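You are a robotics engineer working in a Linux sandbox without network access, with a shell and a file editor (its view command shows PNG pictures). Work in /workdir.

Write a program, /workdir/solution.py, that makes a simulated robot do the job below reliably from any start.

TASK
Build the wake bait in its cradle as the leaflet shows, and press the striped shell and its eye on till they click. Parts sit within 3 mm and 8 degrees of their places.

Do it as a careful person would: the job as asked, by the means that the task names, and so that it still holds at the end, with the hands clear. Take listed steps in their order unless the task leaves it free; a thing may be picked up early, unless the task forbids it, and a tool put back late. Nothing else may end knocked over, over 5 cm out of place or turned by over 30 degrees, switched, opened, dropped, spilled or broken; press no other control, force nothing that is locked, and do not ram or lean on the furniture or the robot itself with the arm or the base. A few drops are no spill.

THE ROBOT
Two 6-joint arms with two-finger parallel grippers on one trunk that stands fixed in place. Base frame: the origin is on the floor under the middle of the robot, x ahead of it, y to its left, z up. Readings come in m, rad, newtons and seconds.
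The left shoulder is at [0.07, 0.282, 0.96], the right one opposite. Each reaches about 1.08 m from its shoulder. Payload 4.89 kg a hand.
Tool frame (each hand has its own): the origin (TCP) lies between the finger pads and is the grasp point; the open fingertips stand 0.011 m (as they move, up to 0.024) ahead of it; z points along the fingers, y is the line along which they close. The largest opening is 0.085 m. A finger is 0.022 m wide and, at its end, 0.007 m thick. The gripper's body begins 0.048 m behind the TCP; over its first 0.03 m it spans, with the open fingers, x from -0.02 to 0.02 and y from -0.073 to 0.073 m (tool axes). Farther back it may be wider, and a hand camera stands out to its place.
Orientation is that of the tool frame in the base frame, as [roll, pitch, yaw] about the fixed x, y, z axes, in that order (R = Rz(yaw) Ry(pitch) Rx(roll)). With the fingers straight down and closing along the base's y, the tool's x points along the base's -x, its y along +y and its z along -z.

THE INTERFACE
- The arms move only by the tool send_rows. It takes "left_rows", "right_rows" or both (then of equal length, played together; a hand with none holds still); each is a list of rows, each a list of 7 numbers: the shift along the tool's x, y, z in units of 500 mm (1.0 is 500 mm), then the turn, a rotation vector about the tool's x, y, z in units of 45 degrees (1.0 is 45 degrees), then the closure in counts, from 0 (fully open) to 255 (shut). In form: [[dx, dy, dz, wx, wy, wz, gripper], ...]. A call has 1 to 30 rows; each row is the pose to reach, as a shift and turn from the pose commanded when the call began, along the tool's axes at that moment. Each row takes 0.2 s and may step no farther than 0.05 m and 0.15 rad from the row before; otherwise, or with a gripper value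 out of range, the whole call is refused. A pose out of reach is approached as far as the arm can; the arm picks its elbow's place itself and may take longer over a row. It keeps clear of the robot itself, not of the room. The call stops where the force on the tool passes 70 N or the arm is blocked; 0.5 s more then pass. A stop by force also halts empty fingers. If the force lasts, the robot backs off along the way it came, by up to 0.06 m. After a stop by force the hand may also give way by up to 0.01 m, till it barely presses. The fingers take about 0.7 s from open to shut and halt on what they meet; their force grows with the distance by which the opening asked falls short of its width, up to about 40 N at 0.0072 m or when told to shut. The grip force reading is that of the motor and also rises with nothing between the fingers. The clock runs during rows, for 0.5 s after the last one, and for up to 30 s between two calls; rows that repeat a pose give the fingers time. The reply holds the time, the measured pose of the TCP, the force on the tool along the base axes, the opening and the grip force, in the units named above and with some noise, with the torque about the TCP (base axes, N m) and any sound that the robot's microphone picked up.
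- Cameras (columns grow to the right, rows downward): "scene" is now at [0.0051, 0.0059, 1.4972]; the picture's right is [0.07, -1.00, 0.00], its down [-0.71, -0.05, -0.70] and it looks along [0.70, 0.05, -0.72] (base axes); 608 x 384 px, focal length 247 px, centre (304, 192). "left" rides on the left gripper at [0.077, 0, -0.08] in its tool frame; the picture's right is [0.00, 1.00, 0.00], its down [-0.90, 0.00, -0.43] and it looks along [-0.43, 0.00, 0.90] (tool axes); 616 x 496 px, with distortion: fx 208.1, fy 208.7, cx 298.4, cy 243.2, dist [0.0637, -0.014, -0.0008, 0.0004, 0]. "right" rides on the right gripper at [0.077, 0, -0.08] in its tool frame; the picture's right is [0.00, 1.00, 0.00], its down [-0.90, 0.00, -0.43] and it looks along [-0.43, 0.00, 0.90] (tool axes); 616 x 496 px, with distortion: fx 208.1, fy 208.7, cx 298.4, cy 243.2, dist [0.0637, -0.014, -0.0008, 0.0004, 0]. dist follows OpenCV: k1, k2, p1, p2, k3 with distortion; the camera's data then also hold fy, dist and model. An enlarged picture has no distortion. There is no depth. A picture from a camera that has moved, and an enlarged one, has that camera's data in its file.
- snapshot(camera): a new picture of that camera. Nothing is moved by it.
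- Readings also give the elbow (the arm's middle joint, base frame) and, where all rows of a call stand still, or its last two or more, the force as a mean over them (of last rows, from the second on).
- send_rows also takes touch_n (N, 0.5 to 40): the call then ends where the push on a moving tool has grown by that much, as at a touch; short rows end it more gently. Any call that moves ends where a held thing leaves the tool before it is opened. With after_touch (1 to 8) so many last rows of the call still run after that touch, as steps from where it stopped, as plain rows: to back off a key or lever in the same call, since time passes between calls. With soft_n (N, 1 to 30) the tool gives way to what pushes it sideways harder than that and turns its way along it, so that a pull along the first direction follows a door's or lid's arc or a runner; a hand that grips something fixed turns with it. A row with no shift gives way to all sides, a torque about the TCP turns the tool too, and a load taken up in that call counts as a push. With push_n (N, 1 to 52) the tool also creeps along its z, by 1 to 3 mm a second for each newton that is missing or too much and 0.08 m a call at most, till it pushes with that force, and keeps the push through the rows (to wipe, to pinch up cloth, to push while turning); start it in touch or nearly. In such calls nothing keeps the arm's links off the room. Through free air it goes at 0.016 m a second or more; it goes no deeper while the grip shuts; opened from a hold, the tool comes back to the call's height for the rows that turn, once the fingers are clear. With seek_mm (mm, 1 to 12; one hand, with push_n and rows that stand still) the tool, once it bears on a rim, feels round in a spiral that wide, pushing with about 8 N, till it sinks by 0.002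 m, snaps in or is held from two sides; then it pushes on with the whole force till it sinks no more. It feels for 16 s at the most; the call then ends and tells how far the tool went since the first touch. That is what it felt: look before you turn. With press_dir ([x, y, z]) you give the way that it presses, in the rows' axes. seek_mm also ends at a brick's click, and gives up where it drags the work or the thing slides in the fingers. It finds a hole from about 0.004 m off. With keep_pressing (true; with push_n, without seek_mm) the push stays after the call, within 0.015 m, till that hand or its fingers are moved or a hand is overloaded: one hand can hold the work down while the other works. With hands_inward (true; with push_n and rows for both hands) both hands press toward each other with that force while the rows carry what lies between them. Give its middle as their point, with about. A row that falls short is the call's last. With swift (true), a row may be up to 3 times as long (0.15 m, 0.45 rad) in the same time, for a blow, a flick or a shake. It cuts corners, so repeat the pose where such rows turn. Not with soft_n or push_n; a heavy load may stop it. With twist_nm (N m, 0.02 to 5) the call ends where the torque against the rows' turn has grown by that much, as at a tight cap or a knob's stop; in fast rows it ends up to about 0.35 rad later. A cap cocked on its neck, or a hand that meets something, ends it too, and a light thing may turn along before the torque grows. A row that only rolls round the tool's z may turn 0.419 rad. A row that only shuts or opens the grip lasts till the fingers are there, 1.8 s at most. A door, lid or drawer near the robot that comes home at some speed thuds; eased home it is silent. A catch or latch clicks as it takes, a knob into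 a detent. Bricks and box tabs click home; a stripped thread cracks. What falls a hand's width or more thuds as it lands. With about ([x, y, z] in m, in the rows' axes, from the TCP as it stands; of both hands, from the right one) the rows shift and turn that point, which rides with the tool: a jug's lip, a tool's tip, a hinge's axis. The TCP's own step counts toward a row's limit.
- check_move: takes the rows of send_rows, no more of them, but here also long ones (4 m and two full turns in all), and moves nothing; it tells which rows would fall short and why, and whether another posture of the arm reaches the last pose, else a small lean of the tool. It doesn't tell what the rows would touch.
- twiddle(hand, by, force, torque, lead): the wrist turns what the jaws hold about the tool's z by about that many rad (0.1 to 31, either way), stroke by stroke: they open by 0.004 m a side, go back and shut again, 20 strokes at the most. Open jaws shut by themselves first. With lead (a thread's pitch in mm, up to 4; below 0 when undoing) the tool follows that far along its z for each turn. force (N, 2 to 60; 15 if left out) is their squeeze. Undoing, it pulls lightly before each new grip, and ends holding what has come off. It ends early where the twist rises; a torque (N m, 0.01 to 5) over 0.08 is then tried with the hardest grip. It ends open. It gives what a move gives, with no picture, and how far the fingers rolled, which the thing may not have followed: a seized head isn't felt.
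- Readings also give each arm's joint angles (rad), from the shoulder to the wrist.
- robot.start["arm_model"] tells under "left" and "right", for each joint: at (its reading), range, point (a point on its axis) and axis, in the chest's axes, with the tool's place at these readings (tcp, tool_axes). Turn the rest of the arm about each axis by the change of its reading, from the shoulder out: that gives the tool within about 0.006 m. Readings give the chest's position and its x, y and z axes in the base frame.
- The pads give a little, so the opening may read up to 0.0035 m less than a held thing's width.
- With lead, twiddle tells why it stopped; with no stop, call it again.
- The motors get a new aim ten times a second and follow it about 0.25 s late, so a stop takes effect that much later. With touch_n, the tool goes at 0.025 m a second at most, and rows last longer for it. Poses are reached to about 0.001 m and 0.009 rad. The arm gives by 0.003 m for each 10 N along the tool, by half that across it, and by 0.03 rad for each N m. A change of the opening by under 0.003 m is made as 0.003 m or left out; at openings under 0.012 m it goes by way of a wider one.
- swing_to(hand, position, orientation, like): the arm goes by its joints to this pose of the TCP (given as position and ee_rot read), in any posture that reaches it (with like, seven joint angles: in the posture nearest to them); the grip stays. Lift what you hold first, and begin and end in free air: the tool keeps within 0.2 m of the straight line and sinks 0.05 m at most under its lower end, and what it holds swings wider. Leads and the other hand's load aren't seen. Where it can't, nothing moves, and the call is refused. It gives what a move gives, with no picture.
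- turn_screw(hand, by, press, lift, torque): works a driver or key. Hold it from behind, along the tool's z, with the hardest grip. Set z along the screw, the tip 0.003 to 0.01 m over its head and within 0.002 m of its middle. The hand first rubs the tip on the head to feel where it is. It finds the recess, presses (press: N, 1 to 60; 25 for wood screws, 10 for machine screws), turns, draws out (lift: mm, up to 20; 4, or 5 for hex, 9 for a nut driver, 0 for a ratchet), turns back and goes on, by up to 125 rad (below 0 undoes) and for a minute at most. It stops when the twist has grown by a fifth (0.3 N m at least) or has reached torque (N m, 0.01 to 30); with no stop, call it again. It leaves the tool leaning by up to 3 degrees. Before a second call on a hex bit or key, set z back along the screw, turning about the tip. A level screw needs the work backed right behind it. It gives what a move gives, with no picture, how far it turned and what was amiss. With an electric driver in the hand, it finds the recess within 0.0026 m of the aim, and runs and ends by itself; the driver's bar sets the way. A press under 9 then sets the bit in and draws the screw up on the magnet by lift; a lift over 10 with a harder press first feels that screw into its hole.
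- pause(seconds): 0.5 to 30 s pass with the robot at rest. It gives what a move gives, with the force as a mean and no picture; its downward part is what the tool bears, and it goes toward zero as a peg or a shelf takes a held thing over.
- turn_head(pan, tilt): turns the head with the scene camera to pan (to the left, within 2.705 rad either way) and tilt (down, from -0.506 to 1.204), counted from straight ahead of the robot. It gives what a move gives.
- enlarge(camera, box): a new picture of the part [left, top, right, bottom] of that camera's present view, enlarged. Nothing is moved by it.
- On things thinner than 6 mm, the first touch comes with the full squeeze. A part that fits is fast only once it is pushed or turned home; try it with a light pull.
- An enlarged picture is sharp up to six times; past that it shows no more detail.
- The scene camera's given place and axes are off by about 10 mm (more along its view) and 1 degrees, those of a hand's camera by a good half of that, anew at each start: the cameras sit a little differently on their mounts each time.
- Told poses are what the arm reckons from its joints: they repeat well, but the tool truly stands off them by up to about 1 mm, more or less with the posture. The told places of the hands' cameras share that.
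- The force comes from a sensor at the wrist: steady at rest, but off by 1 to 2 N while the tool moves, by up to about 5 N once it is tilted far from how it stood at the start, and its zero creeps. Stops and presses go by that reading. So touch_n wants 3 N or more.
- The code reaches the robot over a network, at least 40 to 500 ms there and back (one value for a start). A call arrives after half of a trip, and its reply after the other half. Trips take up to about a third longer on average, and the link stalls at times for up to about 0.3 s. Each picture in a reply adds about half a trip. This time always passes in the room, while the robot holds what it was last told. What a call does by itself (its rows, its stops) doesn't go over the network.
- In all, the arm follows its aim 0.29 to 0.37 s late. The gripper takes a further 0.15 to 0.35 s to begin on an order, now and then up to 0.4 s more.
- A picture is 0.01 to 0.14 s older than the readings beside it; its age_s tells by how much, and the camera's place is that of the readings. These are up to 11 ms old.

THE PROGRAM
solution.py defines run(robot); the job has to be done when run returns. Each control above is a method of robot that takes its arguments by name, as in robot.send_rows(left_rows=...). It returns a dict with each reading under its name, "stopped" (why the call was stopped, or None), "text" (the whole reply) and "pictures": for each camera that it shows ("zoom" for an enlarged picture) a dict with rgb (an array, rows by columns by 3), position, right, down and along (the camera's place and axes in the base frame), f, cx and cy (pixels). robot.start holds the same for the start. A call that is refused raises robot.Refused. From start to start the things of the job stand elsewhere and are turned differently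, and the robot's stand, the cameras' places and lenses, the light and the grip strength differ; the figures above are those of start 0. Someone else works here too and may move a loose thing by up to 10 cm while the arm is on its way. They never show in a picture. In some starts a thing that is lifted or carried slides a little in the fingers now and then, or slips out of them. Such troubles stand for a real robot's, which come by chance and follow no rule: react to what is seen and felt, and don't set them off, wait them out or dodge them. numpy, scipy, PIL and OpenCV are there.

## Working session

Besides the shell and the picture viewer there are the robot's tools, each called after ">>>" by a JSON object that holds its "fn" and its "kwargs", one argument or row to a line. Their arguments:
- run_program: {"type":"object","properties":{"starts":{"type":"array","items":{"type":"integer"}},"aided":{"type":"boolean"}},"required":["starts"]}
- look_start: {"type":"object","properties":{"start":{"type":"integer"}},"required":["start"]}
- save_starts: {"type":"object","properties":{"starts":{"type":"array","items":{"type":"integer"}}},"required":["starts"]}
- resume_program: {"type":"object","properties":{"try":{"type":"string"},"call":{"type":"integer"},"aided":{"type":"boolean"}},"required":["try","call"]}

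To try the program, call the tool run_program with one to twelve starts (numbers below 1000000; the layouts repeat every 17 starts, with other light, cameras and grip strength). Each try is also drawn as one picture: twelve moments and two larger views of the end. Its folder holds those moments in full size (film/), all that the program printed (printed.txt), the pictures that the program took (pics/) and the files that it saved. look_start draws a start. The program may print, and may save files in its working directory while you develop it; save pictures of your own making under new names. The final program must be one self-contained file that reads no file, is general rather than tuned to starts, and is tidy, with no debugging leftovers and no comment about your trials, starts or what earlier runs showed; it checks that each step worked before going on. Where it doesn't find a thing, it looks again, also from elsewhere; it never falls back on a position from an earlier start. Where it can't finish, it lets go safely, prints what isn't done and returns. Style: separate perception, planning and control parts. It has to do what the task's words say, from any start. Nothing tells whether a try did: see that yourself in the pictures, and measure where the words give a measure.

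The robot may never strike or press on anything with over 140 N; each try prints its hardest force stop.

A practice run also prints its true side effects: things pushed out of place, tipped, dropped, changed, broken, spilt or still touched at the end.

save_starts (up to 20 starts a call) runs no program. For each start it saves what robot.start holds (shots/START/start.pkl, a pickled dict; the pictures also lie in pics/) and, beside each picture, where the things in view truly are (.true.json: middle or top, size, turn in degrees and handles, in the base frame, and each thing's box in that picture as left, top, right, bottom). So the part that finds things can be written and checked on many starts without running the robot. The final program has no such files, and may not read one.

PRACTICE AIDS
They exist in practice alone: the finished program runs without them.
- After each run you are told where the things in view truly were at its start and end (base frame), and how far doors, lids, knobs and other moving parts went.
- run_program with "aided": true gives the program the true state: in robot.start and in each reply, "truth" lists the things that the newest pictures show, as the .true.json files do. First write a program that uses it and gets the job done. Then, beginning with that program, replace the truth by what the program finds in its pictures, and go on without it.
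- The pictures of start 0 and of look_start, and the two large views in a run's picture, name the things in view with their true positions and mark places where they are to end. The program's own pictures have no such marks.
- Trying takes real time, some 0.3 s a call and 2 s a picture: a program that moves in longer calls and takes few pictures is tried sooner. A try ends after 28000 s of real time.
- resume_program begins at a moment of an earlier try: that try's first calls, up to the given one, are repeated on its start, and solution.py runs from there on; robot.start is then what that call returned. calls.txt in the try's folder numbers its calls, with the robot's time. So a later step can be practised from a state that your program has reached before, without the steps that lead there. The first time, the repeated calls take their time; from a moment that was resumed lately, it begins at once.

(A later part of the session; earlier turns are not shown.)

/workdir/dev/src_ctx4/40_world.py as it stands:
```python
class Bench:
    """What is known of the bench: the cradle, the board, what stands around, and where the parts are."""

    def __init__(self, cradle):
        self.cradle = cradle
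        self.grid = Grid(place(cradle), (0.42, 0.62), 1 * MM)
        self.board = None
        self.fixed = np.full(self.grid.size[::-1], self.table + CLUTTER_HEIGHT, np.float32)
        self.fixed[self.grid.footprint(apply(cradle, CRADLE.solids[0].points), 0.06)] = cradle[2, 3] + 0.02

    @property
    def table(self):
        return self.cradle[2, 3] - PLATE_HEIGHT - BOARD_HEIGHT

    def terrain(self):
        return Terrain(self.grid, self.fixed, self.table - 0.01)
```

```bash
cd /workdir; cat src/30_view.py src/34_fit.py src/36_bench.py
```

```text
# ======================================================================================
# Perception: pictures
# ======================================================================================

def camera_pose(picture):
    axes = np.transpose([picture["right"], picture["down"], picture["along"]])
    return pose(picture["position"], Rotation.from_matrix(axes).as_matrix())


def ramp(value, zero, one):
    return np.clip((value - zero) / (one - zero), 0, 1)


def blur(image, sigma):
    return cv2.GaussianBlur(image, (0, 0), sigma)


def sample(image, pixels):
    """Image values between the pixels."""
    flat = np.ascontiguousarray(pixels.reshape(-1, pixels.shape[-2], 2), np.float32)
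    values = cv2.remap(image, flat, None, cv2.INTER_LINEAR, borderMode=cv2.BORDER_REPLICATE)
    return values.reshape(pixels.shape[:-1] + image.shape[2:])


# Membership in a colour class, from red over green (a), green over blue (b) and brightness.
# All three are logarithmic and counted from the colour of the kit's board.
TINTS = {
    "blue": lambda a, b, light: ramp(a + b, -0.18, -0.3) * ramp(b, -0.06, -0.14),
    "board": lambda a, b, light: ramp(b, 0.13, 0.07) * ramp(light, 0.55, 0.35) * ramp(a - b, -0.3, -0.2) * ramp(a, 0.2, 0.1),
    "red": lambda a, b, light: ramp(a - 0.5 * b, 0.3, 0.55) * ramp(b, 0.8, 0.5),
    "brass": lambda a, b, light: ramp(b - 1.2 * a, 0.22, 0.42) * ramp(a, 0.06, 0.16) * ramp(a, 0.58, 0.43),
    "wood": lambda a, b, light: ramp(a, 0.14, 0.22) * ramp(a, 0.7, 0.5) * ramp(b, 0.18, 0.28) * ramp(b - 1.2 * a, 0.42, 0.22),
    "lime": lambda a, b, light: ramp(b - 1.5 * a, 0.16, 0.27) * ramp(a, -0.2, -0.1) * ramp(a, 0.2, 0.12) * ramp(b, 0.8, 0.6),
    "paint": lambda a, b, light: ramp(b, 0.45, 0.7),
    "white": lambda a, b, light: ramp(light, 0.3, 0.55) * ramp(np.hypot(a - 0.07, b - 0.12), 0.22, 0.14),
    "grey": lambda a, b, light: ramp(np.hypot(a - 0.05, b - 0.07), 0.33, 0.2) * ramp(light, 0.8, 0.55),
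}


class View:
    """A picture without distortion, with the pose of its camera and the images derived from it."""

    def __init__(self, picture, lens=None, blockers=()):
        self.rgb, self.f = picture["rgb"], picture["f"]
        self.centre = np.array([picture["cx"], picture["cy"]]) - 0.5
        self.told, self.lens, self.blockers = camera_pose(picture), lens, list(blockers)
        self.tints = {}

    @property
    def camera(self):
        return self.told @ self.lens.correction if self.lens else self.told

    @property
    def origin(self):
        return place(self.camera)

    def project(self, points):
        local = (points - self.origin) @ self.camera[:3, :3]
        return self.f * local[..., :2] / np.maximum(local[..., 2:], 1e-3) + self.centre

    def pixel_size(self, point):
        return max((point - self.origin) @ self.camera[:3, 2], 0.01) / self.f

    def inside(self, pixels, border=2):
        return ((pixels >= border) & (pixels < np.array(self.rgb.shape[1::-1]) - 1 - border)).all(-1)

    def sees(self, points):
        pixels = self.project(points)
        return self.inside(pixels) & (sample(self.open, pixels[None])[0] > 0.5)

    def open(self):
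        """1 where the camera's own hand is not in the way, else not a number."""
        mask = np.ones(self.rgb.shape[:2], np.float32)
        for solid, where in self.blockers:
            cv2.fillConvexPoly(mask, cv2.convexHull(self.project(apply(where, solid.points)).astype(np.int32)), 0)
        return np.where(cv2.erode(mask, np.ones((9, 9))) > 0, mask, np.nan)

    def soft(self):
        return blur(self.rgb.astype(np.float32), 0.8)

    def colour(self):
        """Red over green, green over blue, and brightness, counted from the board's."""
        red, green, blue = cv2.split(np.log(self.soft + 10) - (self.lens.board_colour if self.lens else 0))
        return red - green, green - blue, green

    def tint(self, name):
        if name not in self.tints:
            self.tints = {name: TINTS[name](*self.colour()).astype(np.float32)}
        return self.tints[name]

    def overhead(self, image, grid, height):
        """An image of this view laid onto a level grid; not a number where the view does not reach."""
        to_camera = self.camera[:3, :3].T @ np.c_[grid.cell * X, grid.cell * Y, grid.point(0, 0, height) - self.origin]
        to_pixels = np.array([[self.f, 0, self.centre[0]], [0, self.f, self.centre[1]], [0, 0, 1]])
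        return cv2.warpPerspective((image.T * self.open.T).T, to_pixels @ to_camera, grid.size,
                                   flags=cv2.WARP_INVERSE_MAP | cv2.INTER_LINEAR, borderValue=[np.nan] * 3)


class HandCamera:
    """A hand's camera: its optics, its told mount, and the corrections found for its mount and colours."""

    def __init__(self, picture, tool):
        self.optics = {key: picture[key] for key in ("f", "fy", "cx", "cy", "dist")}
        self.size = np.array(picture["rgb"].shape[1::-1])
        self.told_mount = inv(tool) @ camera_pose(picture)
        self.correction = np.eye(4)
        self.board_colour = np.zeros(3, np.float32)

    @property
    def mount(self):
        return self.told_mount @ self.correction

    def frame(self, tool, target, span):
        """The box of the raw picture that shows the given width around a point."""
        local = apply(inv(tool @ self.mount), target)
        flat = local[:2] / local[2]
        square, optics = flat @ flat, self.optics
        bend = 1 + optics["dist"][0] * square + optics["dist"][1] * square ** 2
        middle = flat * bend * [optics["f"], optics["fy"]] + [optics["cx"], optics["cy"]]
        half = self.size / 2 * np.clip(span * optics["f"] / local[2] / self.size[0], 1 / 6.1, 0.9)
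        middle = np.clip(middle, half, self.size - half)
        return [int(round(v)) for v in (*(middle - half), *(middle + half))]


# ======================================================================================
# Perception: fitting shapes to edges
# ======================================================================================

@dataclass
class Marks:
    """Points on a thing's visible edges and lines in one view, with the edge's direction and the picture's direction across it."""
    points: np.ndarray
    along: np.ndarray
    across: np.ndarray
    kind: np.ndarray


SILHOUETTE, RIM, LINE = range(3)
POSTURE_ERROR = 0.7 * MM


def marks(shape, at, view, step, blockers=()):
    viewpoint = apply(inv(at), view.origin)
    loops = [(solid.silhouette(viewpoint), SILHOUETTE, solid) for solid in shape.solids[:shape.outlined]]
    loops += [(loop, RIM, None) for loop, normal in shape.rims if unit(viewpoint - loop.mean(0)) @ normal > 0.15]
    loops += [(loop, LINE, None) for loop in shape.lines]
    pieces = []
    for loop, kind, owner in loops:
        points, along = trace(loop, step)
        seen = np.ones(len(points), bool)
        for solid in shape.solids:
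            if solid is not owner:
                seen &= ~solid.hides(points, viewpoint, 0.2 * MM if kind == SILHOUETTE else -0.2 * MM)
        pieces.append(np.c_[points, along, np.full(len(points), kind)][seen])
    table = np.vstack(pieces)
    points = apply(at, table[:, :3])
    pixels = view.project(points)
    along = unit(view.project(apply(at, table[:, :3] + 1e-4 * table[:, 3:6])) - pixels)
    seen = view.inside(pixels)
    for solid, where in (*view.blockers, *blockers):
        back = inv(where)
        seen &= ~solid.hides(apply(back, points), apply(back, view.origin), 0.6 * MM)
    return Marks(table[seen, :3], table[seen, 3:6], np.c_[-along[:, 1], along[:, 0]][seen], table[seen, 6].astype(int))


def probe(view, found, at, reach, tint=None, slip=0):
    """Search across each mark for its edge or line: where that lies in the picture, and how sure it is (0 to 1).

    From afar a line is a bright ridge; from close by it is a pair of edges.
    """
    size = view.pixel_size(place(at))
    pixels = view.project(apply(at, found.points)) + slip / size
    reach = max(reach / size, 1.5)
    pitch, width = max(0.5, reach / 16), max(0.9, 0.6 * MM / size)
    offsets = np.arange(-np.ceil((reach + 3 * width) / pitch), np.ceil((reach + 3 * width) / pitch) + 1) * pitch
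    comb = pixels[:, None] + offsets[:, None] * found.across[:, None]
    beside = found.across[:, None, ::-1] * [1.5, -1.5]
    profile = (sample(view.soft, comb + beside) + sample(view.soft, comb - beside)) / 2
    level = 30 + ndimage.gaussian_filter1d(profile.mean(2), 3 / pitch, axis=1)
    slope = ndimage.gaussian_filter1d(profile, max(0.8 / pitch, 1), axis=1, order=1)
    response = np.linalg.norm(slope, axis=2) / min(pitch, 0.8) / level
    if tint:
        inner = sample(view.tint(tint), comb - max(2.0, 0.5 * MM / size) * found.across[:, None])
        response *= np.where((found.kind == SILHOUETTE)[:, None], 0.1 + 0.9 * inner, 1)
    if size < WIRE_RADIUS / 3.2:
        half = round(WIRE_RADIUS / size / pitch)
        line = np.sqrt(np.roll(response, half, 1) * np.roll(response, -half, 1))
    else:
        line = -2 * ndimage.gaussian_filter1d(profile.mean(2), width / pitch, axis=1, order=2) * (width / pitch) ** 2 / level
    response = np.where((found.kind == LINE)[:, None], line.clip(0), response)
    peaks = (response >= np.roll(response, 1, 1)) & (response >= np.roll(response, -1, 1)) & (abs(offsets) <= reach)
    best = (np.sqrt(response) * peaks * np.exp(-0.5 * (offsets / reach) ** 2)).argmax(1).clip(1, len(offsets) - 2)
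    rows = np.arange(len(best))
    before, peak, after = (response[rows, best + i] for i in (-1, 0, 1))
    offset = offsets[best] + pitch * np.clip(0.5 * (before - after) / np.minimum(before - 2 * peak + after, -1e-9), -1, 1)
    sure = ramp(peak, 0.012, 0.05) * peaks[rows, best]
    return pixels + offset[:, None] * found.across, sure


@dataclass(eq=False)
class Fit:
    """A thing's fitted pose, the share of its marks that the pictures bear out, and its score in a search."""
    shape: Shape
    pose: np.ndarray
    support: float
    likeness: float = 0.0


def fit(shape, at, views, reaches, slack, blockers=(), frame=np.eye(4)):
    """Fit a shape's pose to the edges in some views, which may each be a little off against the others.

    The search narrows through the reaches (mm). Slack tells how far the guess may be off,
    along (mm) and about (degrees) the axes of the frame.
    """
    guess, axes, slips = at, np.kron(np.eye(2), frame[:3, :3].T), np.zeros((len(views), 2))
    stiffness = block_diag(axes.T @ np.diag(1 / np.r_[np.array(slack[:3]) * MM, np.radians(slack[3:])] ** 2) @ axes,
                           np.eye(slips.size) / (POSTURE_ERROR if len(views) > 1 else 1e-6) ** 2)
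    step = float(np.clip(np.ptp(shape.solids[0].points) / 70, 0.7 * MM, 1.6 * MM))
    votes = []
    for reach in np.array(reaches) * MM:
        tint = shape.tint if reach > 2.5 * MM else None
        clues = [(i, view, marks(shape, at, view, step, blockers)) for i, view in enumerate(views)]
        clues = [(i, view, found, *probe(view, found, at, reach, tint, slips[i])) for i, view, found in clues if len(found.points) >= 10]
        if not clues:
            return Fit(shape, at, 0.0)
        for narrowing in (1, 0.7, 0.5, 0.3):
            matrix, votes = stiffness.copy(), []
            pull = stiffness @ np.r_[place(guess) - place(at), rotvec(guess @ inv(at)), -slips.ravel()]
            for i, view, found, edges, sure in clues:
                points, size = apply(at, found.points), view.pixel_size(place(at))
                pixels = view.project(points)
                miss = (((edges - pixels) * size - slips[i]) * found.across).sum(1)
                rate = np.stack([((view.project(points + 1e-5 * axis) - pixels) * found.across).sum(1)
                                 for axis in (X, Y, Z)], 1) * size / 1e-5
                rate = np.c_[rate, np.cross(points - place(at), rate), np.kron(np.eye(len(views))[i], found.across)]
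                scale = max(reach * narrowing / 2, 0.6 * size, 0.08 * MM)
                weight = sure / (1 + (miss / scale) ** 2) ** 2 / (3 * scale) ** 2
                matrix += rate.T @ (rate * weight[:, None])
                pull += rate.T @ (miss * weight)
                votes.append(sure * (abs(miss) < max(1.2 * size, 0.3 * MM)))
            change = np.linalg.solve(matrix, pull)
            at, slips = nudged(at, change[:6]), slips + change[6:].reshape(-1, 2)
    return Fit(shape, at, float(np.concatenate(votes).mean()))


def sighting(view, cradle):
    """The cradle's marks in a view, with the places in the picture where they were found."""
    found = marks(CRADLE, cradle, view, 2 * MM)
    edges, sure = probe(view, found, cradle, 0.8 * MM)
    return view, found.points[sure > 0.5], found.across[sure > 0.5], edges[sure > 0.5]


def calibrate(sightings, guess):
    """Correct the hand cameras' mounts so that all sightings agree on a level cradle.

    Each view may be a little off, as the arm is. Returns the cradle's pose and how far the worst view is off.
    """
    lenses = list(dict.fromkeys(view.lens for view, *_ in sightings))

    def split(change):
        steps, slips = np.split(change[4:], [6 * len(lenses)])
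        return nudged(guess, np.r_[change[:3], 0, 0, change[3]]), steps.reshape(-1, 6), slips.reshape(-1, 3)

    def misses(change):
        at, steps, slips = split(change)
        for lens, step in zip(lenses, steps):
            lens.correction = nudged(np.eye(4), step)
        out = [((view.project(apply(at, points) + slip) - edges) * across).sum(1) * view.pixel_size(place(at)) / (0.3 * MM)
               for (view, points, across, edges), slip in zip(sightings, slips)]
        return np.concatenate(out + [steps.ravel() / 0.015, slips.ravel() / POSTURE_ERROR])

    cradle, _, slips = split(least_squares(misses, np.zeros(4 + 6 * len(lenses) + 3 * len(sightings)), x_scale=MM).x)
    return cradle, np.linalg.norm(slips, axis=1).max()


# ======================================================================================
# Perception: the bench and the large things on it
# ======================================================================================

def consensus(layers, least=1):
    """The mean of overhead images where at least so many views reach, else 0."""
    count = total = 0
    for layer in layers:
        reached = np.isfinite(layer)
        count, total = count + reached.astype(np.uint8), total + np.where(reached, layer, 0)
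    return np.where(count >= least, total / np.maximum(count, 1), 0).astype(np.float32)


def morphed(mask, operation, disc):
    return cv2.morphologyEx(mask.astype(np.uint8), operation, disc) > 0


def find_large(shape, views, grid, height, slack, allowed=True):
    """Fit the board, the cradle or a shell where its outline best holds its colour; the slack is that of its height."""
    colour = consensus([view.overhead(view.tint(shape.tint), grid, height) for view in views])
    body = shape.solids[0].points
    stencil, turns, scores = Grid((0, 0), (np.ptp(body) // grid.cell // 1.5 + 6) * grid.cell, grid.cell), spins(90)[:45], []
    for at in turns:
        inside, grown = (stencil.footprint(apply(at, body), margin) for margin in (0, 15 * MM))
        kernel = inside / inside.sum() - 0.7 * (grown & ~inside) / (grown & ~inside).sum()
        scores.append(cv2.filter2D(colour, -1, kernel, borderType=cv2.BORDER_CONSTANT) * allowed)
    i, row, column = np.unravel_index(np.argmax(scores), np.shape(scores))
    guess = pose(grid.point(column, row, height)) @ turns[i]
    reaches = [reach for reach in (12, 6, 3, 1.5, 0.8) if reach * MM > 0.8 * views[0].pixel_size(place(guess))]
    fits = [fit(shape, guess @ flip, views, reaches, (20, 20, slack, slack / 4, slack / 4, 10)) for flip in spins(2)]
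    return max(fits, key=lambda each: each.support)


def median_colour(views, points):
    """The logarithmic colour that most of the points show."""
    colours = np.vstack([sample(view.soft, view.project(points)[None])[0][view.sees(points)] for view in views])
    return np.log(np.median(colours, 0) + 10)


def stands(views, grid, board):
    """The cells on which the wooden stands are; the lip counts with the stand that it hides."""
    layers = [consensus((view.overhead(view.tint("wood") + view.tint("lime"), grid, board[2, 3] + height) for view in views), 2)
              for height in (0.5 * FIXTURE_HEIGHT, 0.9 * FIXTURE_HEIGHT)]
    mask = morphed((np.max(layers, 0) > 0.65) & grid.footprint(apply(board, BOARD_EDGE)), cv2.MORPH_OPEN, grid.disc(2 * MM))
    return morphed(mask, cv2.MORPH_CLOSE, grid.disc(3 * MM))


def bare_table(views, grid, board):
    """The cells where the views show the same green as right around the board."""
    rim = trace(apply(board, BOARD_EDGE + np.sign(BOARD_EDGE) * 15 * MM), 5 * MM)[0] - BOARD_HEIGHT * Z
    layers = []
    for view in views:
        a, b, light = view.colour()
        colour, seen = blur(np.dstack([(b - a) / 2, light]), 2.5), view.sees(rim)
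        if seen.sum() > 20:
            green, light = cv2.split(colour - np.median(sample(colour, view.project(rim[seen])[None])[0], 0))
            layers.append(view.overhead(ramp(abs(green), 0.026, 0.018) * ramp(light, -0.6, -0.4), grid, rim[0, 2]))
    return consensus(layers) > 0.4


def clutter(free, grid):
    """The cells of the large things that stand on the table, from those that are seen to be free."""
    free = morphed(free, cv2.MORPH_OPEN, grid.disc(4 * MM))
    front = np.argmax(free.mean(0) > 0.3)
    taken = ~free & (np.arange(free.shape[1]) > front)
    return morphed(morphed(taken, cv2.MORPH_OPEN, grid.disc(18 * MM)), cv2.MORPH_DILATE, grid.disc(2 * MM))
```

```bash
cd /workdir; cat src/38_parts.py src/40_world.py
```

```text
# ======================================================================================
# Perception: the small parts
# ======================================================================================

class Sheet:
    """A view laid onto the part of a level grid that it covers, with its edges as vectors of twice their angle."""

    def __init__(self, view, grid, height):
        grid = grid.around(np.isfinite(view.overhead(view.open, grid, height)))
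        self.view, self.grid, self.height = view, grid, height
        smoothing = 0.4 * grid.cell * view.f / (view.origin[2] - height)
        colour = view.overhead(np.log(blur(view.soft, max(smoothing, 0.3)) + 20), grid, height)
        dx, dy = (cv2.Sobel(colour, cv2.CV_32F, *order) / 8 for order in ((1, 0), (0, 1)))
        edges = np.dstack([(dx * dx - dy * dy).sum(2), (2 * dx * dy).sum(2)])
        self.reached = np.isfinite(edges[..., 0])
        self.edges = blur(np.nan_to_num(edges / (np.hypot(edges[..., :1], edges[..., 1:]) + 0.04 ** 2)), 0.7)

    def cells(self, points):
        """Where points appear on the sheet."""
        rays = points - self.view.origin
        return self.grid.cells(self.view.origin + rays * (self.height - self.view.origin[2]) / rays[..., 2:])

    def lifted(self, image, grid, height):
        """An image on the sheet as it would lie on another grid, at another height."""
        corner, step = self.cells(np.array([grid.point(0, 0, height), grid.point(1, 1, height)]))
        return cv2.warpAffine(image, np.c_[np.diag(step - corner), corner], grid.size,
                              flags=cv2.WARP_INVERSE_MAP | cv2.INTER_LINEAR, borderValue=np.nan)

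    def roundness(self):
        """How far the edges run round each cell like those of a small part, on all sides alike."""
        n = np.arange(-14 * MM, 14.1 * MM, self.grid.cell)
        angle, ring = np.arctan2(n[:, None], n), np.exp(-0.5 * ((np.hypot(n, n[:, None]) - 6.6 * MM) / (2.3 * MM)) ** 2)
        waves = [np.cos(2 * angle), np.sin(2 * angle), np.cos(angle), np.sin(angle), 1]
        *harmonics, mean = (sum(cv2.filter2D(self.edges[..., i], -1, wave * waves[i] * ring / ring.sum()) for i in (0, 1))
                            for wave in waves)
        return (mean - np.maximum(0.7 * np.hypot(*harmonics[:2]), np.hypot(*harmonics[2:]))).clip(0)

    def match(self, shape, at, offsets):
        """How well the shape's marks meet edges, for its pose shifted by each offset."""
        found = marks(shape, at, self.view, 1.5 * MM)
        if len(found.points) < 8:
            return np.zeros(len(offsets))
        cells = self.cells(apply(at, found.points))
        along = self.cells(apply(at, found.points + 1e-4 * found.along)) - cells
        angle = 2 * np.arctan2(along[:, 0], -along[:, 1])
        edges = sample(self.edges, cells + (self.cells(place(at) + offsets) - self.cells(place(at)))[:, None])
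        wave = np.c_[np.cos(angle), np.sin(angle)].astype(np.float32)
        met = (edges[..., 0] * wave[:, 0] + edges[..., 1] * wave[:, 1]).clip(-0.2, 0.6)
        return met.mean(1) - 0.7 * np.linalg.norm(met @ (wave - wave.mean(0)), axis=1) / len(wave)


def spots(tint, sheets, grid, ground, allowed):
    """The places where all sheets show something small of this colour, the clearest first."""
    cues = []
    for sheet in sheets:
        colour = np.nan_to_num(sheet.view.overhead(sheet.view.tint(tint), sheet.grid, sheet.height))
        cue = blur(colour, 5 * MM / grid.cell) if tint == LIP.tint else blur(colour, 2 * MM / grid.cell) * sheet.roundness
        cues.append(np.where(sheet.reached, cue, np.nan).astype(np.float32))
    heights = np.arange(ground.min() + 6 * MM, ground.max() + 26 * MM, 3 * MM)
    layers = np.array([consensus((sheet.lifted(cue, grid, height) for sheet, cue in zip(sheets, cues)), 2)
                       * (abs(height - ground - 15 * MM) < 10 * MM) for height in heights])
    best = layers.max(0) * allowed
    rows, columns = np.nonzero((best == cv2.dilate(best, grid.disc(7 * MM))) & (best > 0.03))
    order = np.argsort(-best[rows, columns])
    return [grid.point(column, row, heights[layers[:, row, column].argmax()]) for row, column in zip(rows[order], columns[order])]


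PLUG_RESTS = tilts(((0.7, 8), (np.pi / 2, 24)))[:-12]
RESTS = {
    SLUG: np.delete(PLUG_RESTS, range(1, 9), 0), BARREL: PLUG_RESTS, BALL: tilts(()),
    EYE: pairs(tilts(((0.5, 6), (1.0, 10), (1.4, 12))), FLIPS),
    LIP: pairs(spins(36), turn(Y, [0, np.pi / 2])),
}


def matches(shape, sheets, poses, across, heights):
    """Each pose at the best of some offsets, with its score, the best first. Each sheet may be off by one step."""
    offsets = corners(across, across, heights)
    scores = np.array([[sheet.match(shape, at, offsets) for at in poses] for sheet in sheets])
    scores = scores.reshape(-1, len(across), len(across), len(heights))
    scores = (0.3 * scores + 0.7 * ndimage.maximum_filter(scores, (1, 3, 3, 1))).reshape(len(sheets), len(poses), -1).mean(0)
    return [(pose(offsets[scores[i].argmax()]) @ poses[i], scores[i].max()) for i in np.argsort(-scores.max(1))]


def lowest(shape, at):
    return apply(at, shape.bulk)[..., 2].min(-1)


def coloured(shape, at, views):
    """How far the views show a shape's own colour at a pose (0 to 1)."""
    body = shape.solids[0]
    inner = apply(at, body.middle + 0.75 * (body.points - body.middle))
    share = np.median([sample(view.tint(shape.tint), view.project(inner)[None]).mean() for view in views])
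    return ramp(share, 0.35, 0.75) if shape.tint == "grey" else ramp(share, 0.1, 0.4)


def recognise(shape, sheets, spot, floor, close):
    """The best pose for a small part that rests on or a little above the floor near a spot; close views get a wider search."""
    sheets = sorted(sheets, key=lambda sheet: np.linalg.norm(sheet.view.origin - spot) + ~sheet.view.sees(spot[None])[0])[:4]
    sheets = sheets[:max(2, sum(sheet.view.sees(spot[None])[0] for sheet in sheets))]
    views, body = [sheet.view for sheet in sheets], BARREL if shape is HANGER else shape
    rests = [shift(*spot[:2], floor - lowest(body, rest)) @ rest for rest in RESTS[body]]
    steps = 8 if close or shape is LIP else 4
    across = np.arange(-steps, steps + 1) * (2 if shape is LIP else 1.4) * MM

    def refined(shape, at):
        return fit(shape, at, views, (2, 1.2, 0.7), (3, 3, 3, 20, 20, 20))

    fits = []
    for at, score in matches(body, sheets, rests, across, np.arange(0, FIXTURE_HEIGHT, 2 * MM))[:5 if close else 1]:
        fits.append(refined(body, at))
        fits[-1].likeness = score * coloured(body, fits[-1].pose, views)
    found = max(fits, key=lambda each: each.likeness * each.support)
    if shape is not HANGER:
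        return found
    turned = found.pose @ spins(60)
    low = lowest(HANGER, turned)
    wires = matches(BARE_WIRE, sheets, turned[low > min(floor, low.max()) - 4 * MM], np.arange(-1, 2) * MM, [0])
    best = max((refined(HANGER, at) for at, _ in wires[:5 if close else 1]), key=lambda each: each.support)
    return Fit(HANGER, best.pose, best.support, found.likeness)


KINDS = ((HANGER,), (EYE,), (LIP,), (SLUG, BALL))


def kind_of(shape):
    return next(kind for kind in KINDS if shape in kind)


def identify(kind, sheets, spot, floor, close=False):
    """The likeliest of some shapes of one colour near a spot."""
    return max((recognise(shape, sheets, spot, floor, close) for shape in kind), key=lambda found: found.likeness * found.support ** close)


def candidates(kind, sheets, grid, ground, allowed, count):
    """What may be small parts of a kind, the likeliest first and none twice."""
    found = [identify(kind, sheets, spot, ground[grid.index(spot)]) for spot in spots(kind[0].tint, sheets, grid, ground, allowed)[:count]]
    kept = []
    for each in sorted(found, key=lambda each: -each.likeness):
        if each.likeness > 0.1 and all(distance(each.pose, other.pose) > 8 * MM for other in kept):
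            kept.append(each)
    return kept


def close_up(kind, views, spot, floor):
    """The small part of a kind that close views show at a spot, if any."""
    found = identify(kind, [Sheet(view, Grid(spot, 0.05, MM), spot[2]) for view in views], spot, floor, close=True)
    return found if found.likeness * found.support > 0.16 else None


def in_hand(shape, held, tool, view):
    """Fit a part between the pads. One view tells little of its distance, so that is kept unless it is seen to have slid."""
    at, pad_axis = tool @ held, tool[:3, 1]
    across = unit(np.cross(pad_axis, place(at) - view.origin))
    frame, roll = pose(rot=np.c_[across, pad_axis, np.cross(across, pad_axis)]), 5 if shape is HANGER else 1.5

    def fitted(slide, tilt, depth_slack):
        guess = nudged(at, np.r_[slide * MM * across, tilt * min(0.3, 7 * MM / shape.size) * pad_axis])
        return fit(shape, guess, [view], (2.4, 1.2, 0.6), (2, 0.7, depth_slack, roll, 5, roll), frame=frame)

    kept = fitted(0, 0, 0.3)
    slid = max((fitted(slide, tilt, 2) for slide in (0, -3.5, 3.5, -7, 7) for tilt in (0, -1, 1)), key=lambda each: each.support)
    return kept if abs((place(kept.pose) - place(at)) @ across) < MM and kept.support > slid.support - 0.15 else slid


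# ======================================================================================
# Perception: what is known of the bench
# ======================================================================================

class Bench:
    """The cradle, the board, what stands around them, the loose parts, and the parts that are built in.

    A loose part whose support is 0 has not been seen since it was last handled.
    """

    def __init__(self, cradle):
        self.cradle, self.lure = cradle, cradle @ shift(z=SHELL_DEPTH)
        self.board = shift(*cradle[:2, 3], cradle[2, 3] - PLATE_HEIGHT)
        self.grid = Grid(place(cradle), 0.5, 10 * MM)
        self.flat = np.full(self.grid.size[::-1], self.table, np.float32)
        self.fixed = self.flat + CLUTTER_HEIGHT
        self.loose, self.built, self.clicked = [], [], []
        self.stale = True

    @property
    def table(self):
        return self.board[2, 3] - BOARD_HEIGHT

    def move_cradle(self, cradle):
        self.cradle, self.lure = cradle, cradle @ inv(self.cradle) @ self.lure

    def lay_out(self, board):
        """Map the board and the table around it."""
        self.board = board
        self.grid = Grid(place(board), (np.ptp(apply(board, BOARD_EDGE)[:, :2], axis=0) / 2 + 0.13).round(3), MM)
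        self.flat = np.where(self.under(BOARD, board), board[2, 3], self.table).astype(np.float32)
        self.fixed = self.flat + CLUTTER_HEIGHT

    def furnish(self, views):
        """Map the stands on the board and the large things around it."""
        covered = self.under(BOARD, self.board, 6 * MM) | self.under(CRADLE, self.cradle, 8 * MM)
        for part in self.loose:
            covered |= self.under(part.shape, part.pose, 10 * MM)
        taken = clutter(bare_table(views, self.grid, self.board) | covered, self.grid) & ~covered
        behind = np.arange(self.grid.size[0]) > self.grid.cells(apply(self.board, BOARD_EDGE))[:, 0].max()
        wooden = stands(views, self.grid, self.board)
        for shape, at in self.things():
            if shape in SHELLS:
                wooden &= ~self.under(shape, at, 8 * MM)
        self.fixed = self.flat + (taken * np.where(behind, LEAFLET_HEIGHT, CLUTTER_HEIGHT) + wooden * FIXTURE_HEIGHT).astype(np.float32)

    def under(self, shape, at, margin=0.0):
        return self.grid.footprint(apply(at, shape.bulk), margin)

    def seat(self, step):
        """Where a part rests in the lure; one that has still to be pressed home stands a little proud."""
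        return self.lure @ shift(z=MM * (step.crown is not None and step not in self.clicked)) @ step.seat

    def seated(self, step, at):
        return distance(self.seat(step), at) < 2.4 * MM and askew(step.shape, self.seat(step), at) < np.radians(7)

    def over_cradle(self, part):
        return (self.under(CRADLE, self.cradle) & self.under(part.shape, part.pose)).any()

    def base(self):
        """The shape that the next part goes into, with its pose made level at its proper height."""
        shape, at, height = CRADLE, self.cradle, PLATE_HEIGHT
        for step in (LOWER_SHELL, UPPER_SHELL):
            if step in self.built:
                shape, at = step.shape, self.seat(step)
                height = PLATE_HEIGHT + SHELL_DEPTH + distance(at, self.lure)
        return shape, shift(z=self.board[2, 3] + height - at[2, 3]) @ level(at)

    def move_base(self, at):
        shape, _ = self.base()
        if shape is CRADLE:
            self.move_cradle(level(at))
        else:
            self.lure = at @ inv(self.seat(UPPER_SHELL if shape is STRIPED else LOWER_SHELL)) @ self.lure

    def blockers(self, but=None):
        """The bodies of the parts that are built in, as they block a view."""
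        return [(solid, self.seat(step)) for step in self.built if step is not but for solid in step.shape.solids]

    def pending(self):
        return [step for step in STEPS if step not in (self.built if step.crown is None else self.clicked)]

    def things(self):
        """The shapes on the board with their poses."""
        return ([(CRADLE, self.cradle)] + [(step.shape, self.seat(step)) for step in self.built]
                + [(part.shape, part.pose) for part in self.loose])

    def heaped(self, heights, things):
        heights = heights.copy()
        for shape, at in things:
            for body in shape.bodies:
                cells, tops = body.roof(at, self.grid)
                heights[cells] = np.maximum(heights[cells], tops)
        return heights

    def ground(self):
        """The heights of the surfaces on which a small part may lie."""
        plate = np.where(self.under(CRADLE, self.cradle), self.cradle[2, 3], self.flat).astype(np.float32)
        return self.heaped(plate, [thing for thing in self.things() if thing[0] is POCKETED])

    def floor_under(self, part):
        """The height of the surface on which a part rests, its stand left aside."""
        points = apply(part.pose, part.shape.bulk)
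        levels = self.ground()[self.grid.index(points)]
        return max(levels[levels < points[:, 2].min() + 3 * MM], default=self.table)

    def open_to_search(self, ground):
        """The cells where a small part may lie that is not yet known."""
        allowed = self.fixed < ground + 2 * FIXTURE_HEIGHT
        allowed[:, :int(self.grid.cells(apply(self.board, BOARD_EDGE))[:, 0].min() - 60)] = False
        for peg in apply(self.cradle, PEGS):
            allowed &= ~self.grid.footprint(circle(8 * MM, peg))
        for shape, at in self.things()[1:]:
            for loop in POCKETS if shape is POCKETED else [shape.bulk]:
                allowed &= ~self.grid.footprint(apply(at, loop), 3 * MM)
        return allowed

    def add(self, part):
        """Enter a loose part; one that is above the ground has a stand under it."""
        points = apply(part.pose, part.shape.bulk)
        if part.shape is BALL and points[:, 2].min() > self.floor_under(part) + 6 * MM:
            self.fixed[self.grid.footprint(circle(5 * MM, place(part.pose)))] = points[:, 2].min() + 2 * MM
        self.loose.append(part)

    def build(self, step, part):
        self.loose.remove(part)
        self.built.append(step)

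    def knows(self, shapes, at):
        """Whether a part of one of these shapes is known to be at about this place."""
        return any(shape in shapes and distance(where, at) < 9.5 * MM for shape, where in self.things())

    def missing(self, shape):
        """How many parts of a shape are neither built in nor known to lie about."""
        return sum(step.shape is shape for step in STEPS) - sum(each is shape for each, _ in self.things())

    def heights(self, without=None):
        """The height of everything, or of everything but one loose part."""
        if without is None:
            return self.heaped(self.fixed, self.things())
        fixed = np.where(self.under(without.shape, without.pose, MM), self.flat, self.fixed)
        return self.heaped(fixed, [thing for thing in self.things() if thing[1] is not without.pose])
```

```bash
cd /workdir; cat src/50_kin.py src/55_grips.py
```

```text
# ======================================================================================
# Planning: reach, clearance and paths
# ======================================================================================

class Kinematics:
    """Closed-form joint angles of one arm in its elbow-up posture."""

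    def __init__(self, model, chest):
        moving = [0, 1, 3, 4, 5, 6]
        points, axes = np.array(model["point"])[moving] + chest, unit(np.array(model["axis"])[moving])
        tcp, ahead = np.array(model["tcp"]) + chest, np.array(model["tool_axes"][2])
        self.limits = np.array(model["range"])[moving]
        self.base = points[0]
        self.upper, self.fore = (np.linalg.norm(np.cross(points[i + 1] - points[i], axes[1])) for i in (1, 2))
        self.link = abs((points[5] - points[4]) @ axes[4])
        self.hand = (tcp - points[4]) @ ahead
        self.offset = (tcp - self.hand * ahead - self.base) @ axes[1]
        self.mirror = np.sign(axes[0][2])

    def solve(self, tool):
        """For tool poses: the room left to the limits (m), the shoulder's pan, the hand's roll, and the wrist's joints."""
        ahead = tool[..., :3, 2]
        wrist = place(tool) - self.hand * ahead
        v = wrist - self.base
        pan = np.arctan2(v[..., 1], v[..., 0]) - np.arcsin(np.clip(self.offset / np.hypot(v[..., 0], v[..., 1]), -1, 1))
        forward = np.stack([np.cos(pan), np.sin(pan), 0 * pan], -1)
        side = np.cross(Z, forward)
        link = unit(np.cross(ahead, side))
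        inner = wrist - self.link * link
        out, up = ((inner - self.base) * forward).sum(-1), (inner - self.base)[..., 2]
        span = np.hypot(out, up)
        roll = np.arctan2(-(tool[..., :3, 0] * np.cross(link, ahead)).sum(-1), -(tool[..., :3, 0] * link).sum(-1))
        room = np.minimum.reduce([self.upper + self.fore - span, span - 0.25,
                                  0.1 * (self.limits[5, 1] - abs(roll)),
                                  0.1 * (0.93 - abs((ahead * side).sum(-1)))])
        outer = inner - self.offset * side
        joints = np.stack([wrist, inner, outer, outer + 0.2 * (self.base + 0.1 * Z - outer)], -2)
        return room, pan, roll, joints

    def room(self, tool):
        return self.solve(tool)[0]

    def split(self, tool):
        """A tool pose as its lean (a rotation vector) and its yaw, unwound the way the wrist has to turn."""
        lean = swing(-Z, tool[..., :3, 2])
        _, pan, roll, _ = self.solve(tool)
        near = pan + roll
        return rotvec(lean), near + wrap(heading(inv(lean) @ tool @ DOWN) - near)

    def between(self, start, goal, step, turn_step):
        """Poses on the way from start to goal, the goal included."""
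        (lean0, yaw0), (lean1, yaw1) = self.split(start), self.split(goal)
        travel = place(goal) - place(start)
        angle = np.linalg.norm(lean1 - lean0) + abs(yaw1 - yaw0)
        count = max(1, int(np.ceil(max(np.linalg.norm(travel) / step, angle / turn_step))))
        s = np.arange(1, count + 1) / count
        rot = turn(lean0 + s[:, None] * (lean1 - lean0)) @ tool_turn(yaw0 + s * (yaw1 - yaw0))
        return pose(place(start) + s[:, None] * travel, rot[:, :3, :3])


class Terrain:
    """Heights of what stands on the bench, for asking how near a point comes to anything above a floor level."""

    RADII = np.array([0, 1, 2, 3, 4, 6, 8, 11, 15, 20, 26]) * MM

    def __init__(self, grid, heights, floor):
        self.grid, self.floor = grid, floor
        levels = [np.where(heights > floor + 1.5 * MM, heights, 0).astype(np.float32)]
        for radius, last in zip(self.RADII[1:], self.RADII):
            source, growth = (levels[0], radius) if radius < 5 * MM else (levels[-1], radius - last)
            levels.append(cv2.dilate(source, grid.disc(growth)))
        self.levels = np.stack(levels, -1)
        self.sideways = np.r_[0, self.RADII[:-1] + grid.cell / 2]

    def gap(self, points):
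        rows, columns = self.grid.index(points)
        gaps = np.full(rows.shape, self.RADII[-1])
        near = points[..., 2] < self.levels[rows, columns, -1] + self.RADII[-1]
        above = points[near][:, 2:] - self.levels[rows[near], columns[near]]
        gaps[near] = np.hypot(self.sideways, above.clip(0)).min(1)
        return gaps

    def clearance(self, kin, tools, opening, sweep=0.0):
        """How near the hand and wrist come to anything, for each tool pose."""
        points, berths = hand_points(round(opening / MM), round(sweep / MM))
        wrist = (kin.solve(tools)[3][:, :, None] + WRIST_BULGE).reshape(len(tools), -1, 3)
        return np.minimum((self.gap(apply(tools, points)) - berths).min(1), self.gap(wrist).min(1) - 10 * MM)


def cheapest(costs, size=60):
    """The indices of the finite costs from the least upward, in batches."""
    order = np.argsort(costs)[:np.isfinite(costs).sum()]
    return [order[i:i + size] for i in range(0, len(order), size)]


def arm_cloud(kin, tool, opening):
    """A search tree of points over a hand and its wrist."""
    wrist = (kin.solve(tool)[3][:, None] + np.vstack([WRIST_BULGE, -WRIST_BULGE])).reshape(-1, 3)
    return cKDTree(np.vstack([apply(tool, hand_points(round(opening / MM))[0]), wrist]))


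def plan_path(kin, start, goal, opening, terrain, other, load=np.zeros((1, 3))):
    """Tool poses that lead from start to goal clear of the terrain and of the other arm's points.

    The load is given as points in the tool's frame.
    """
    def gaps(tools):
        near = np.vstack([hand_points(round(opening / MM))[0][::7], load])
        apart = other.query(apply(tools, near), distance_upper_bound=0.03)[0].min(1)
        return np.minimum.reduce([terrain.clearance(kin, tools, opening), terrain.gap(apply(tools, load)).min(1), apart])

    def raised(tool, height, retreat):
        return nudged(tool, np.r_[unit((kin.base - place(tool)) * [1, 1, 0]) * retreat + max(height - tool[2, 3], 0) * Z, 0 * X])

    def sideways(tools, tool):
        return np.linalg.norm((place(tools) - place(tool))[:, :2], axis=1) + 0.1 * np.linalg.norm(rotvec(tools @ inv(tool)), axis=1)

    start_gap, goal_gap = gaps(np.array([start, goal]))
    low, high = sorted((start[2, 3], goal[2, 3]))
    heights = [0, *(low + np.array([0.02, 0.045, 0.08, 0.12, 0.17])), high, high + 0.05]
    for retreat, height in itertools.product((0, 0.06, 0.15, 0.25), sorted(heights)):
        stops = [start, raised(start, height, 0), raised(start, height, retreat),
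                 raised(goal, height, retreat), raised(goal, height, 0), goal]
        if retreat > 0.1:
            stops[1], stops[4] = raised(start, start[2, 3] + 0.02, 0), raised(goal, goal[2, 3] + 0.02, 0)
        legs = [(a, b) for a, b in zip(stops, stops[1:]) if not np.allclose(a, b)] or [(start, goal)]
        fine = np.vstack([kin.between(a, b, 0.008, 0.06) for a, b in legs])
        if kin.room(fine).min() < min(1 * MM, kin.room(start) - MM):
            continue
        needed = np.minimum(start_gap + 0.2 * sideways(fine, start), goal_gap + 0.2 * sideways(fine, goal)) - MM
        if (gaps(fine) >= np.minimum(needed, 12 * MM)).all():
            return np.vstack([[*kin.between(a, b, 0.035, 0.12), b] for a, b in legs])
    raise Trouble("there is no free way for the hand")


def plan_view(kin, mount, yaw, target, direction, reach, terrain, bearing=0.12):
    """A tool pose of about this yaw whose camera sees a target from about the given direction and distance.

    Bearing is the angle from the tool's z toward the fingers at which the target should appear.
    Returns the pose and its cost, which is infinite if there is none.
    """
    rays = tilts(((0.15, 6), (0.3, 8), (0.5, 10), (0.75, 12)))[:, :3, :3] @ unit(direction)
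    open_to_sight = terrain.gap(target + rays[:, None] * np.linspace(0.05, reach, 30)[:, None]).min(1) > 0
    rays = rays[(rays[:, 2] > 0.45) & (open_to_sight | ~open_to_sight.any())]
    turns = pairs(tilts(((0.2, 6), (0.4, 10), (0.6, 12))), spins(24) @ DOWN)[:, :3, :3]
    rays, turns = np.repeat(rays, len(turns), 0), np.tile(turns, (len(rays), 1, 1))
    tools = pose(target + reach * rays - turns @ place(mount), turns)
    local = -np.einsum("nji,nj->ni", turns, rays)
    off = np.hypot(1.5 * (np.arctan2(-local[:, 0], local[:, 2]) - bearing), np.arctan2(local[:, 1], local[:, 2]))
    room, pan, roll, _ = kin.solve(tools)
    cost = (4 * angle_between(rays, direction) + 3 * off ** 2 + 0.5 * angle_between(turns[:, :, 2], -Z)
            + 0.15 * abs(pan + roll - yaw) + 0.3 * ramp(room, 0.03, 0.005))
    for batch in cheapest(np.where((room > 5 * MM) & (off < 0.45), cost, np.inf)):
        free = batch[terrain.clearance(kin, tools[batch], FULL_OPENING) > 14 * MM]
        if len(free):
            return tools[free[0]], cost[free[0]]
    return None, np.inf


# ======================================================================================
# Planning: grips
# ======================================================================================

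@dataclass
class Pinch:
    """Two facing patches of a part that the pads can bear on. Measures are in millimetres and degrees."""
    frames: np.ndarray      # poses in the part's frame: the origin between the patches, y from one to the other
    width: float
    patch: tuple            # its bounds along the frame's x and z
    enough: float           # the share of the patch that makes a sure grip
    leans: range            # of the fingers about y; at 0 they point along -z
    cost: float = 0.0
    span: float = 0.0       # what the open pads have to pass, where that is more than the width


def shell_pinches(patch, enough):
    return [Pinch(shift(x * MM) @ turn(X, roll) @ spins(2), 2 * np.interp(x * MM, *STATIONS.T[:2]) / MM, ((-6, 6), patch), enough,
                  range(-30, 31, 6), 0.025 * abs(x + 8) + 6 * abs(roll))
            for x in (-22, -8, 6, 20) for roll in (0, -0.06, 0.06)]


HALF, ROUND = range(-90, 91, 10), range(-180, 180, 10)
ENDWISE = turn(X, [np.pi / 2, -np.pi / 2])
PINCHES = {
    POCKETED: shell_pinches((-8, 0), 0.9),
    STRIPED: shell_pinches((1.5, 7), 0.7),
    SLUG: [Pinch(spins(1), 11, ((-1.5, 1.5), (-8, 8)), 0.33, HALF), Pinch(ENDWISE[:1], 18, ((-3, 3), (-3, 3)), 0.8, range(1), 0.5)],
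    HANGER: [Pinch(spins(24), 10, ((-1.5, 1.5), (-8, 8)), 0.33, HALF), Pinch(ENDWISE[:1], 18, ((-3, 3), (-3, 3)), 0.8, ROUND, 0.5),
             Pinch(shift(24 * MM) @ ENDWISE[:1], 1.6, ((-4, 4), (-4, 4)), 0.75, ROUND, 0.5),
             Pinch(shift(12 * MM) @ spins(4)[1:2], 34, ((-1.5, 1.5), (-2.5, 2.5)), 0.9, ROUND, 1)],
    BALL: [Pinch(spins(1), 14, ((-1.5, 1.5), (-1.5, 1.5)), 1, range(1))],
    EYE: [Pinch(spins(1), 14, ((-1.5, 1.5), (-2.1, 3)), 0.65, ROUND), Pinch(shift(z=-4.4 * MM)[None], 4.8, ((-1, 1), (-2.1, 1.9)), 0.5, ROUND, 0.3, 14),
          Pinch(ENDWISE, 13, ((-2, 2), (-2, 2)), 1, range(1), 1)],
    LIP: [Pinch(shift(y=-11 * MM) @ spins(4)[1::2], 3, ((-9, 9), (-15, 15)), 0.36, HALF),
          Pinch(shift(y=-14 * MM) @ ENDWISE @ turn(Y, np.pi / 2), 35, ((-4, 4), (-1.5, 1.5)), 0.5, HALF, 1),
          Pinch(shift(y=15 * MM) @ ENDWISE @ turn(Y, np.pi / 2), 15, ((-7, 7), (-1.5, 1.5)), 0.5, HALF, 1)],
}


@dataclass(eq=False)
class Grips:
    """Tool poses in a part's frame, each with the width held, the width to be passed, and a cost."""
    tools: np.ndarray
    widths: np.ndarray
    spans: np.ndarray
    costs: np.ndarray


@functools.lru_cache(maxsize=None)
def grips_of(shape):
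    """All the ways to lay the pads on a shape so that they bear on a patch and snag nothing else of it."""
    sideways = (0, -3, 3, -6, 6, *range(-20, -7, 2), *range(8, 21, 2))
    pads = corners(sideways, (0,), range(-14, 13)) * MM

    def covered(points, margin):
        return (abs(points[:, 0] - pads[:, :1]) < 11 * MM + margin) & (points[:, 2] < pads[:, 2:] + margin)

    rows = []
    for pinch in PINCHES[shape]:
        patch = corners(np.linspace(*pinch.patch[0], 9), (0,), np.linspace(*pinch.patch[1], 21)) * MM
        for lean in np.radians(pinch.leans):
            upright = turn(Y, lean) @ DOWN
            seen = apply(inv(upright), patch)
            share = covered(seen, -MM).mean(1) / pinch.enough
            beside = abs(pads[:, 0] - seen[:, 0].mean())
            costs = pinch.cost + 3 * ramp(share, 1, 0.5) ** 1.5 + 0.1 * share + 35 * beside
            for frame in pinch.frames @ upright:
                bulk = apply(inv(frame), shape.bulk)
                jutting = bulk[abs(bulk[:, 1]) > (pinch.width / 2 + 1.2) * MM]
                good = (share > 0.55) & (pads[:, 2] < seen[:, 2].max() + 3.5 * MM) & ~covered(jutting, 0.6 * MM).any(1)
                tools = frame @ pose(pads[good] - tip_reach(pinch.width * MM) * Z)
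                rows.append((tools, *(np.full(good.sum(), size * MM) for size in (pinch.width, max(pinch.width, pinch.span))),
                             costs[good] + 0.4 * covered(jutting, 1.8 * MM).any(1)[good]))
    return Grips(*map(np.concatenate, zip(*rows)))


@dataclass
class Stance:
    """A hand at a part: the poses of both, and how far the pads are apart when shut and when opened."""
    tool: np.ndarray
    part: np.ndarray
    width: float
    opening: float


def cheaper(*options):
    """The first of the cheapest among some pairs of a cost and a result."""
    return min(options, key=lambda option: option[0])


def best_of(bounds, evaluate, limit=500):
    """The cheapest (cost, result) of an evaluation whose costs never lie under the bounds."""
    best = np.inf, None
    for i in np.argsort(bounds)[:limit]:
        if bounds[i] + 0.03 >= best[0]:
            break
        best = cheaper(best, evaluate(i))
    return best


def tightness(gap, least, ample):
    """A cost that grows from 0 at an ample gap to 1 at the least one, and is infinite beyond."""
    return np.where(gap < least, np.inf, ramp(gap, ample, least) ** 2)


class Stances:
    """What it costs one hand to hold a part at a given place, for each of some grips.

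    Spares are the amounts by which the pads may open. The part may be held higher by up to the drop.
    Tool poses near the shunned ones cost more.
    """

    STEEPEST = 0.76

    def __init__(self, kin, terrain, shape, at, grips, spares, drop=0.0, shunned=()):
        self.kin, self.terrain, self.grips, self.spares = kin, terrain, grips, spares
        parts = at @ SYMMETRIES[shape]
        self.rows, columns = np.nonzero(-grips.tools[:, :3, 2] @ parts[:, 2, :3].T > np.cos(self.STEEPEST))
        tools = parts[columns] @ grips.tools[self.rows]
        tips = apply(tools, fingertips(grips.widths[self.rows], grips.spans[self.rows] + min(spares)))
        height = tips[..., 2].min(1) - terrain.floor
        lift = np.clip(1.8 * MM - height, 0, drop)
        raised = pose(lift[:, None] * Z)
        self.tools, self.parts = raised @ tools, raised @ parts[columns]
        room = np.minimum(kin.room(self.tools), kin.room(shift(z=0.035) @ self.tools))
        lean, camera_low = angle_between(tools[:, :3, 2], -Z), (-tools[:, 2, 0]).clip(0)
        self.costs = (1.5 * lean ** 2 + 0.3 * lean + 2 * camera_low ** 2 + 3 * abs(tools[:, 2, 1]) * (shape is not BALL) + 150 * lift
                      + 0.6 * tightness(room, 2 * MM, 20 * MM) + 0.6 * tightness(height + lift, 0.6 * MM, 2.2 * MM))
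        for tool in shunned:
            self.costs += 1.5 * (distance(tools, tool) < 0.03) * ramp(np.linalg.norm(tools - tool, axis=(1, 2)), 0.9, 0.2)
        possible = np.isfinite(self.costs)
        crowding = 2 * tightness(terrain.gap(tips[possible] + lift[possible, None, None] * Z).min(1), 0.4 * MM, 5 * MM)
        self.bounds = np.full(len(grips.costs), np.inf)
        np.minimum.at(self.bounds, self.rows[possible], self.costs[possible] + crowding)
        self.best = functools.lru_cache(maxsize=None)(self.best)

    def best(self, grip):
        """The cost of a grip with the whole hand taken into account, and its best stance."""
        options, best = np.flatnonzero((self.rows == grip) & np.isfinite(self.costs)), (np.inf, None)
        for spare in self.spares if len(options) else ():
            width, opening = self.grips.widths[grip], self.grips.spans[grip] + spare
            gaps = self.terrain.clearance(self.kin, self.tools[options], opening, opening - width)
            costs = self.costs[options] + 2 * tightness(gaps, 0.4 * MM, 5 * MM) + 100 * (max(self.spares) - spare)
            if costs.min() < best[0]:
                i = options[costs.argmin()]
                best = costs.min(), Stance(self.tools[i], self.parts[i], width, opening)
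        return best
```

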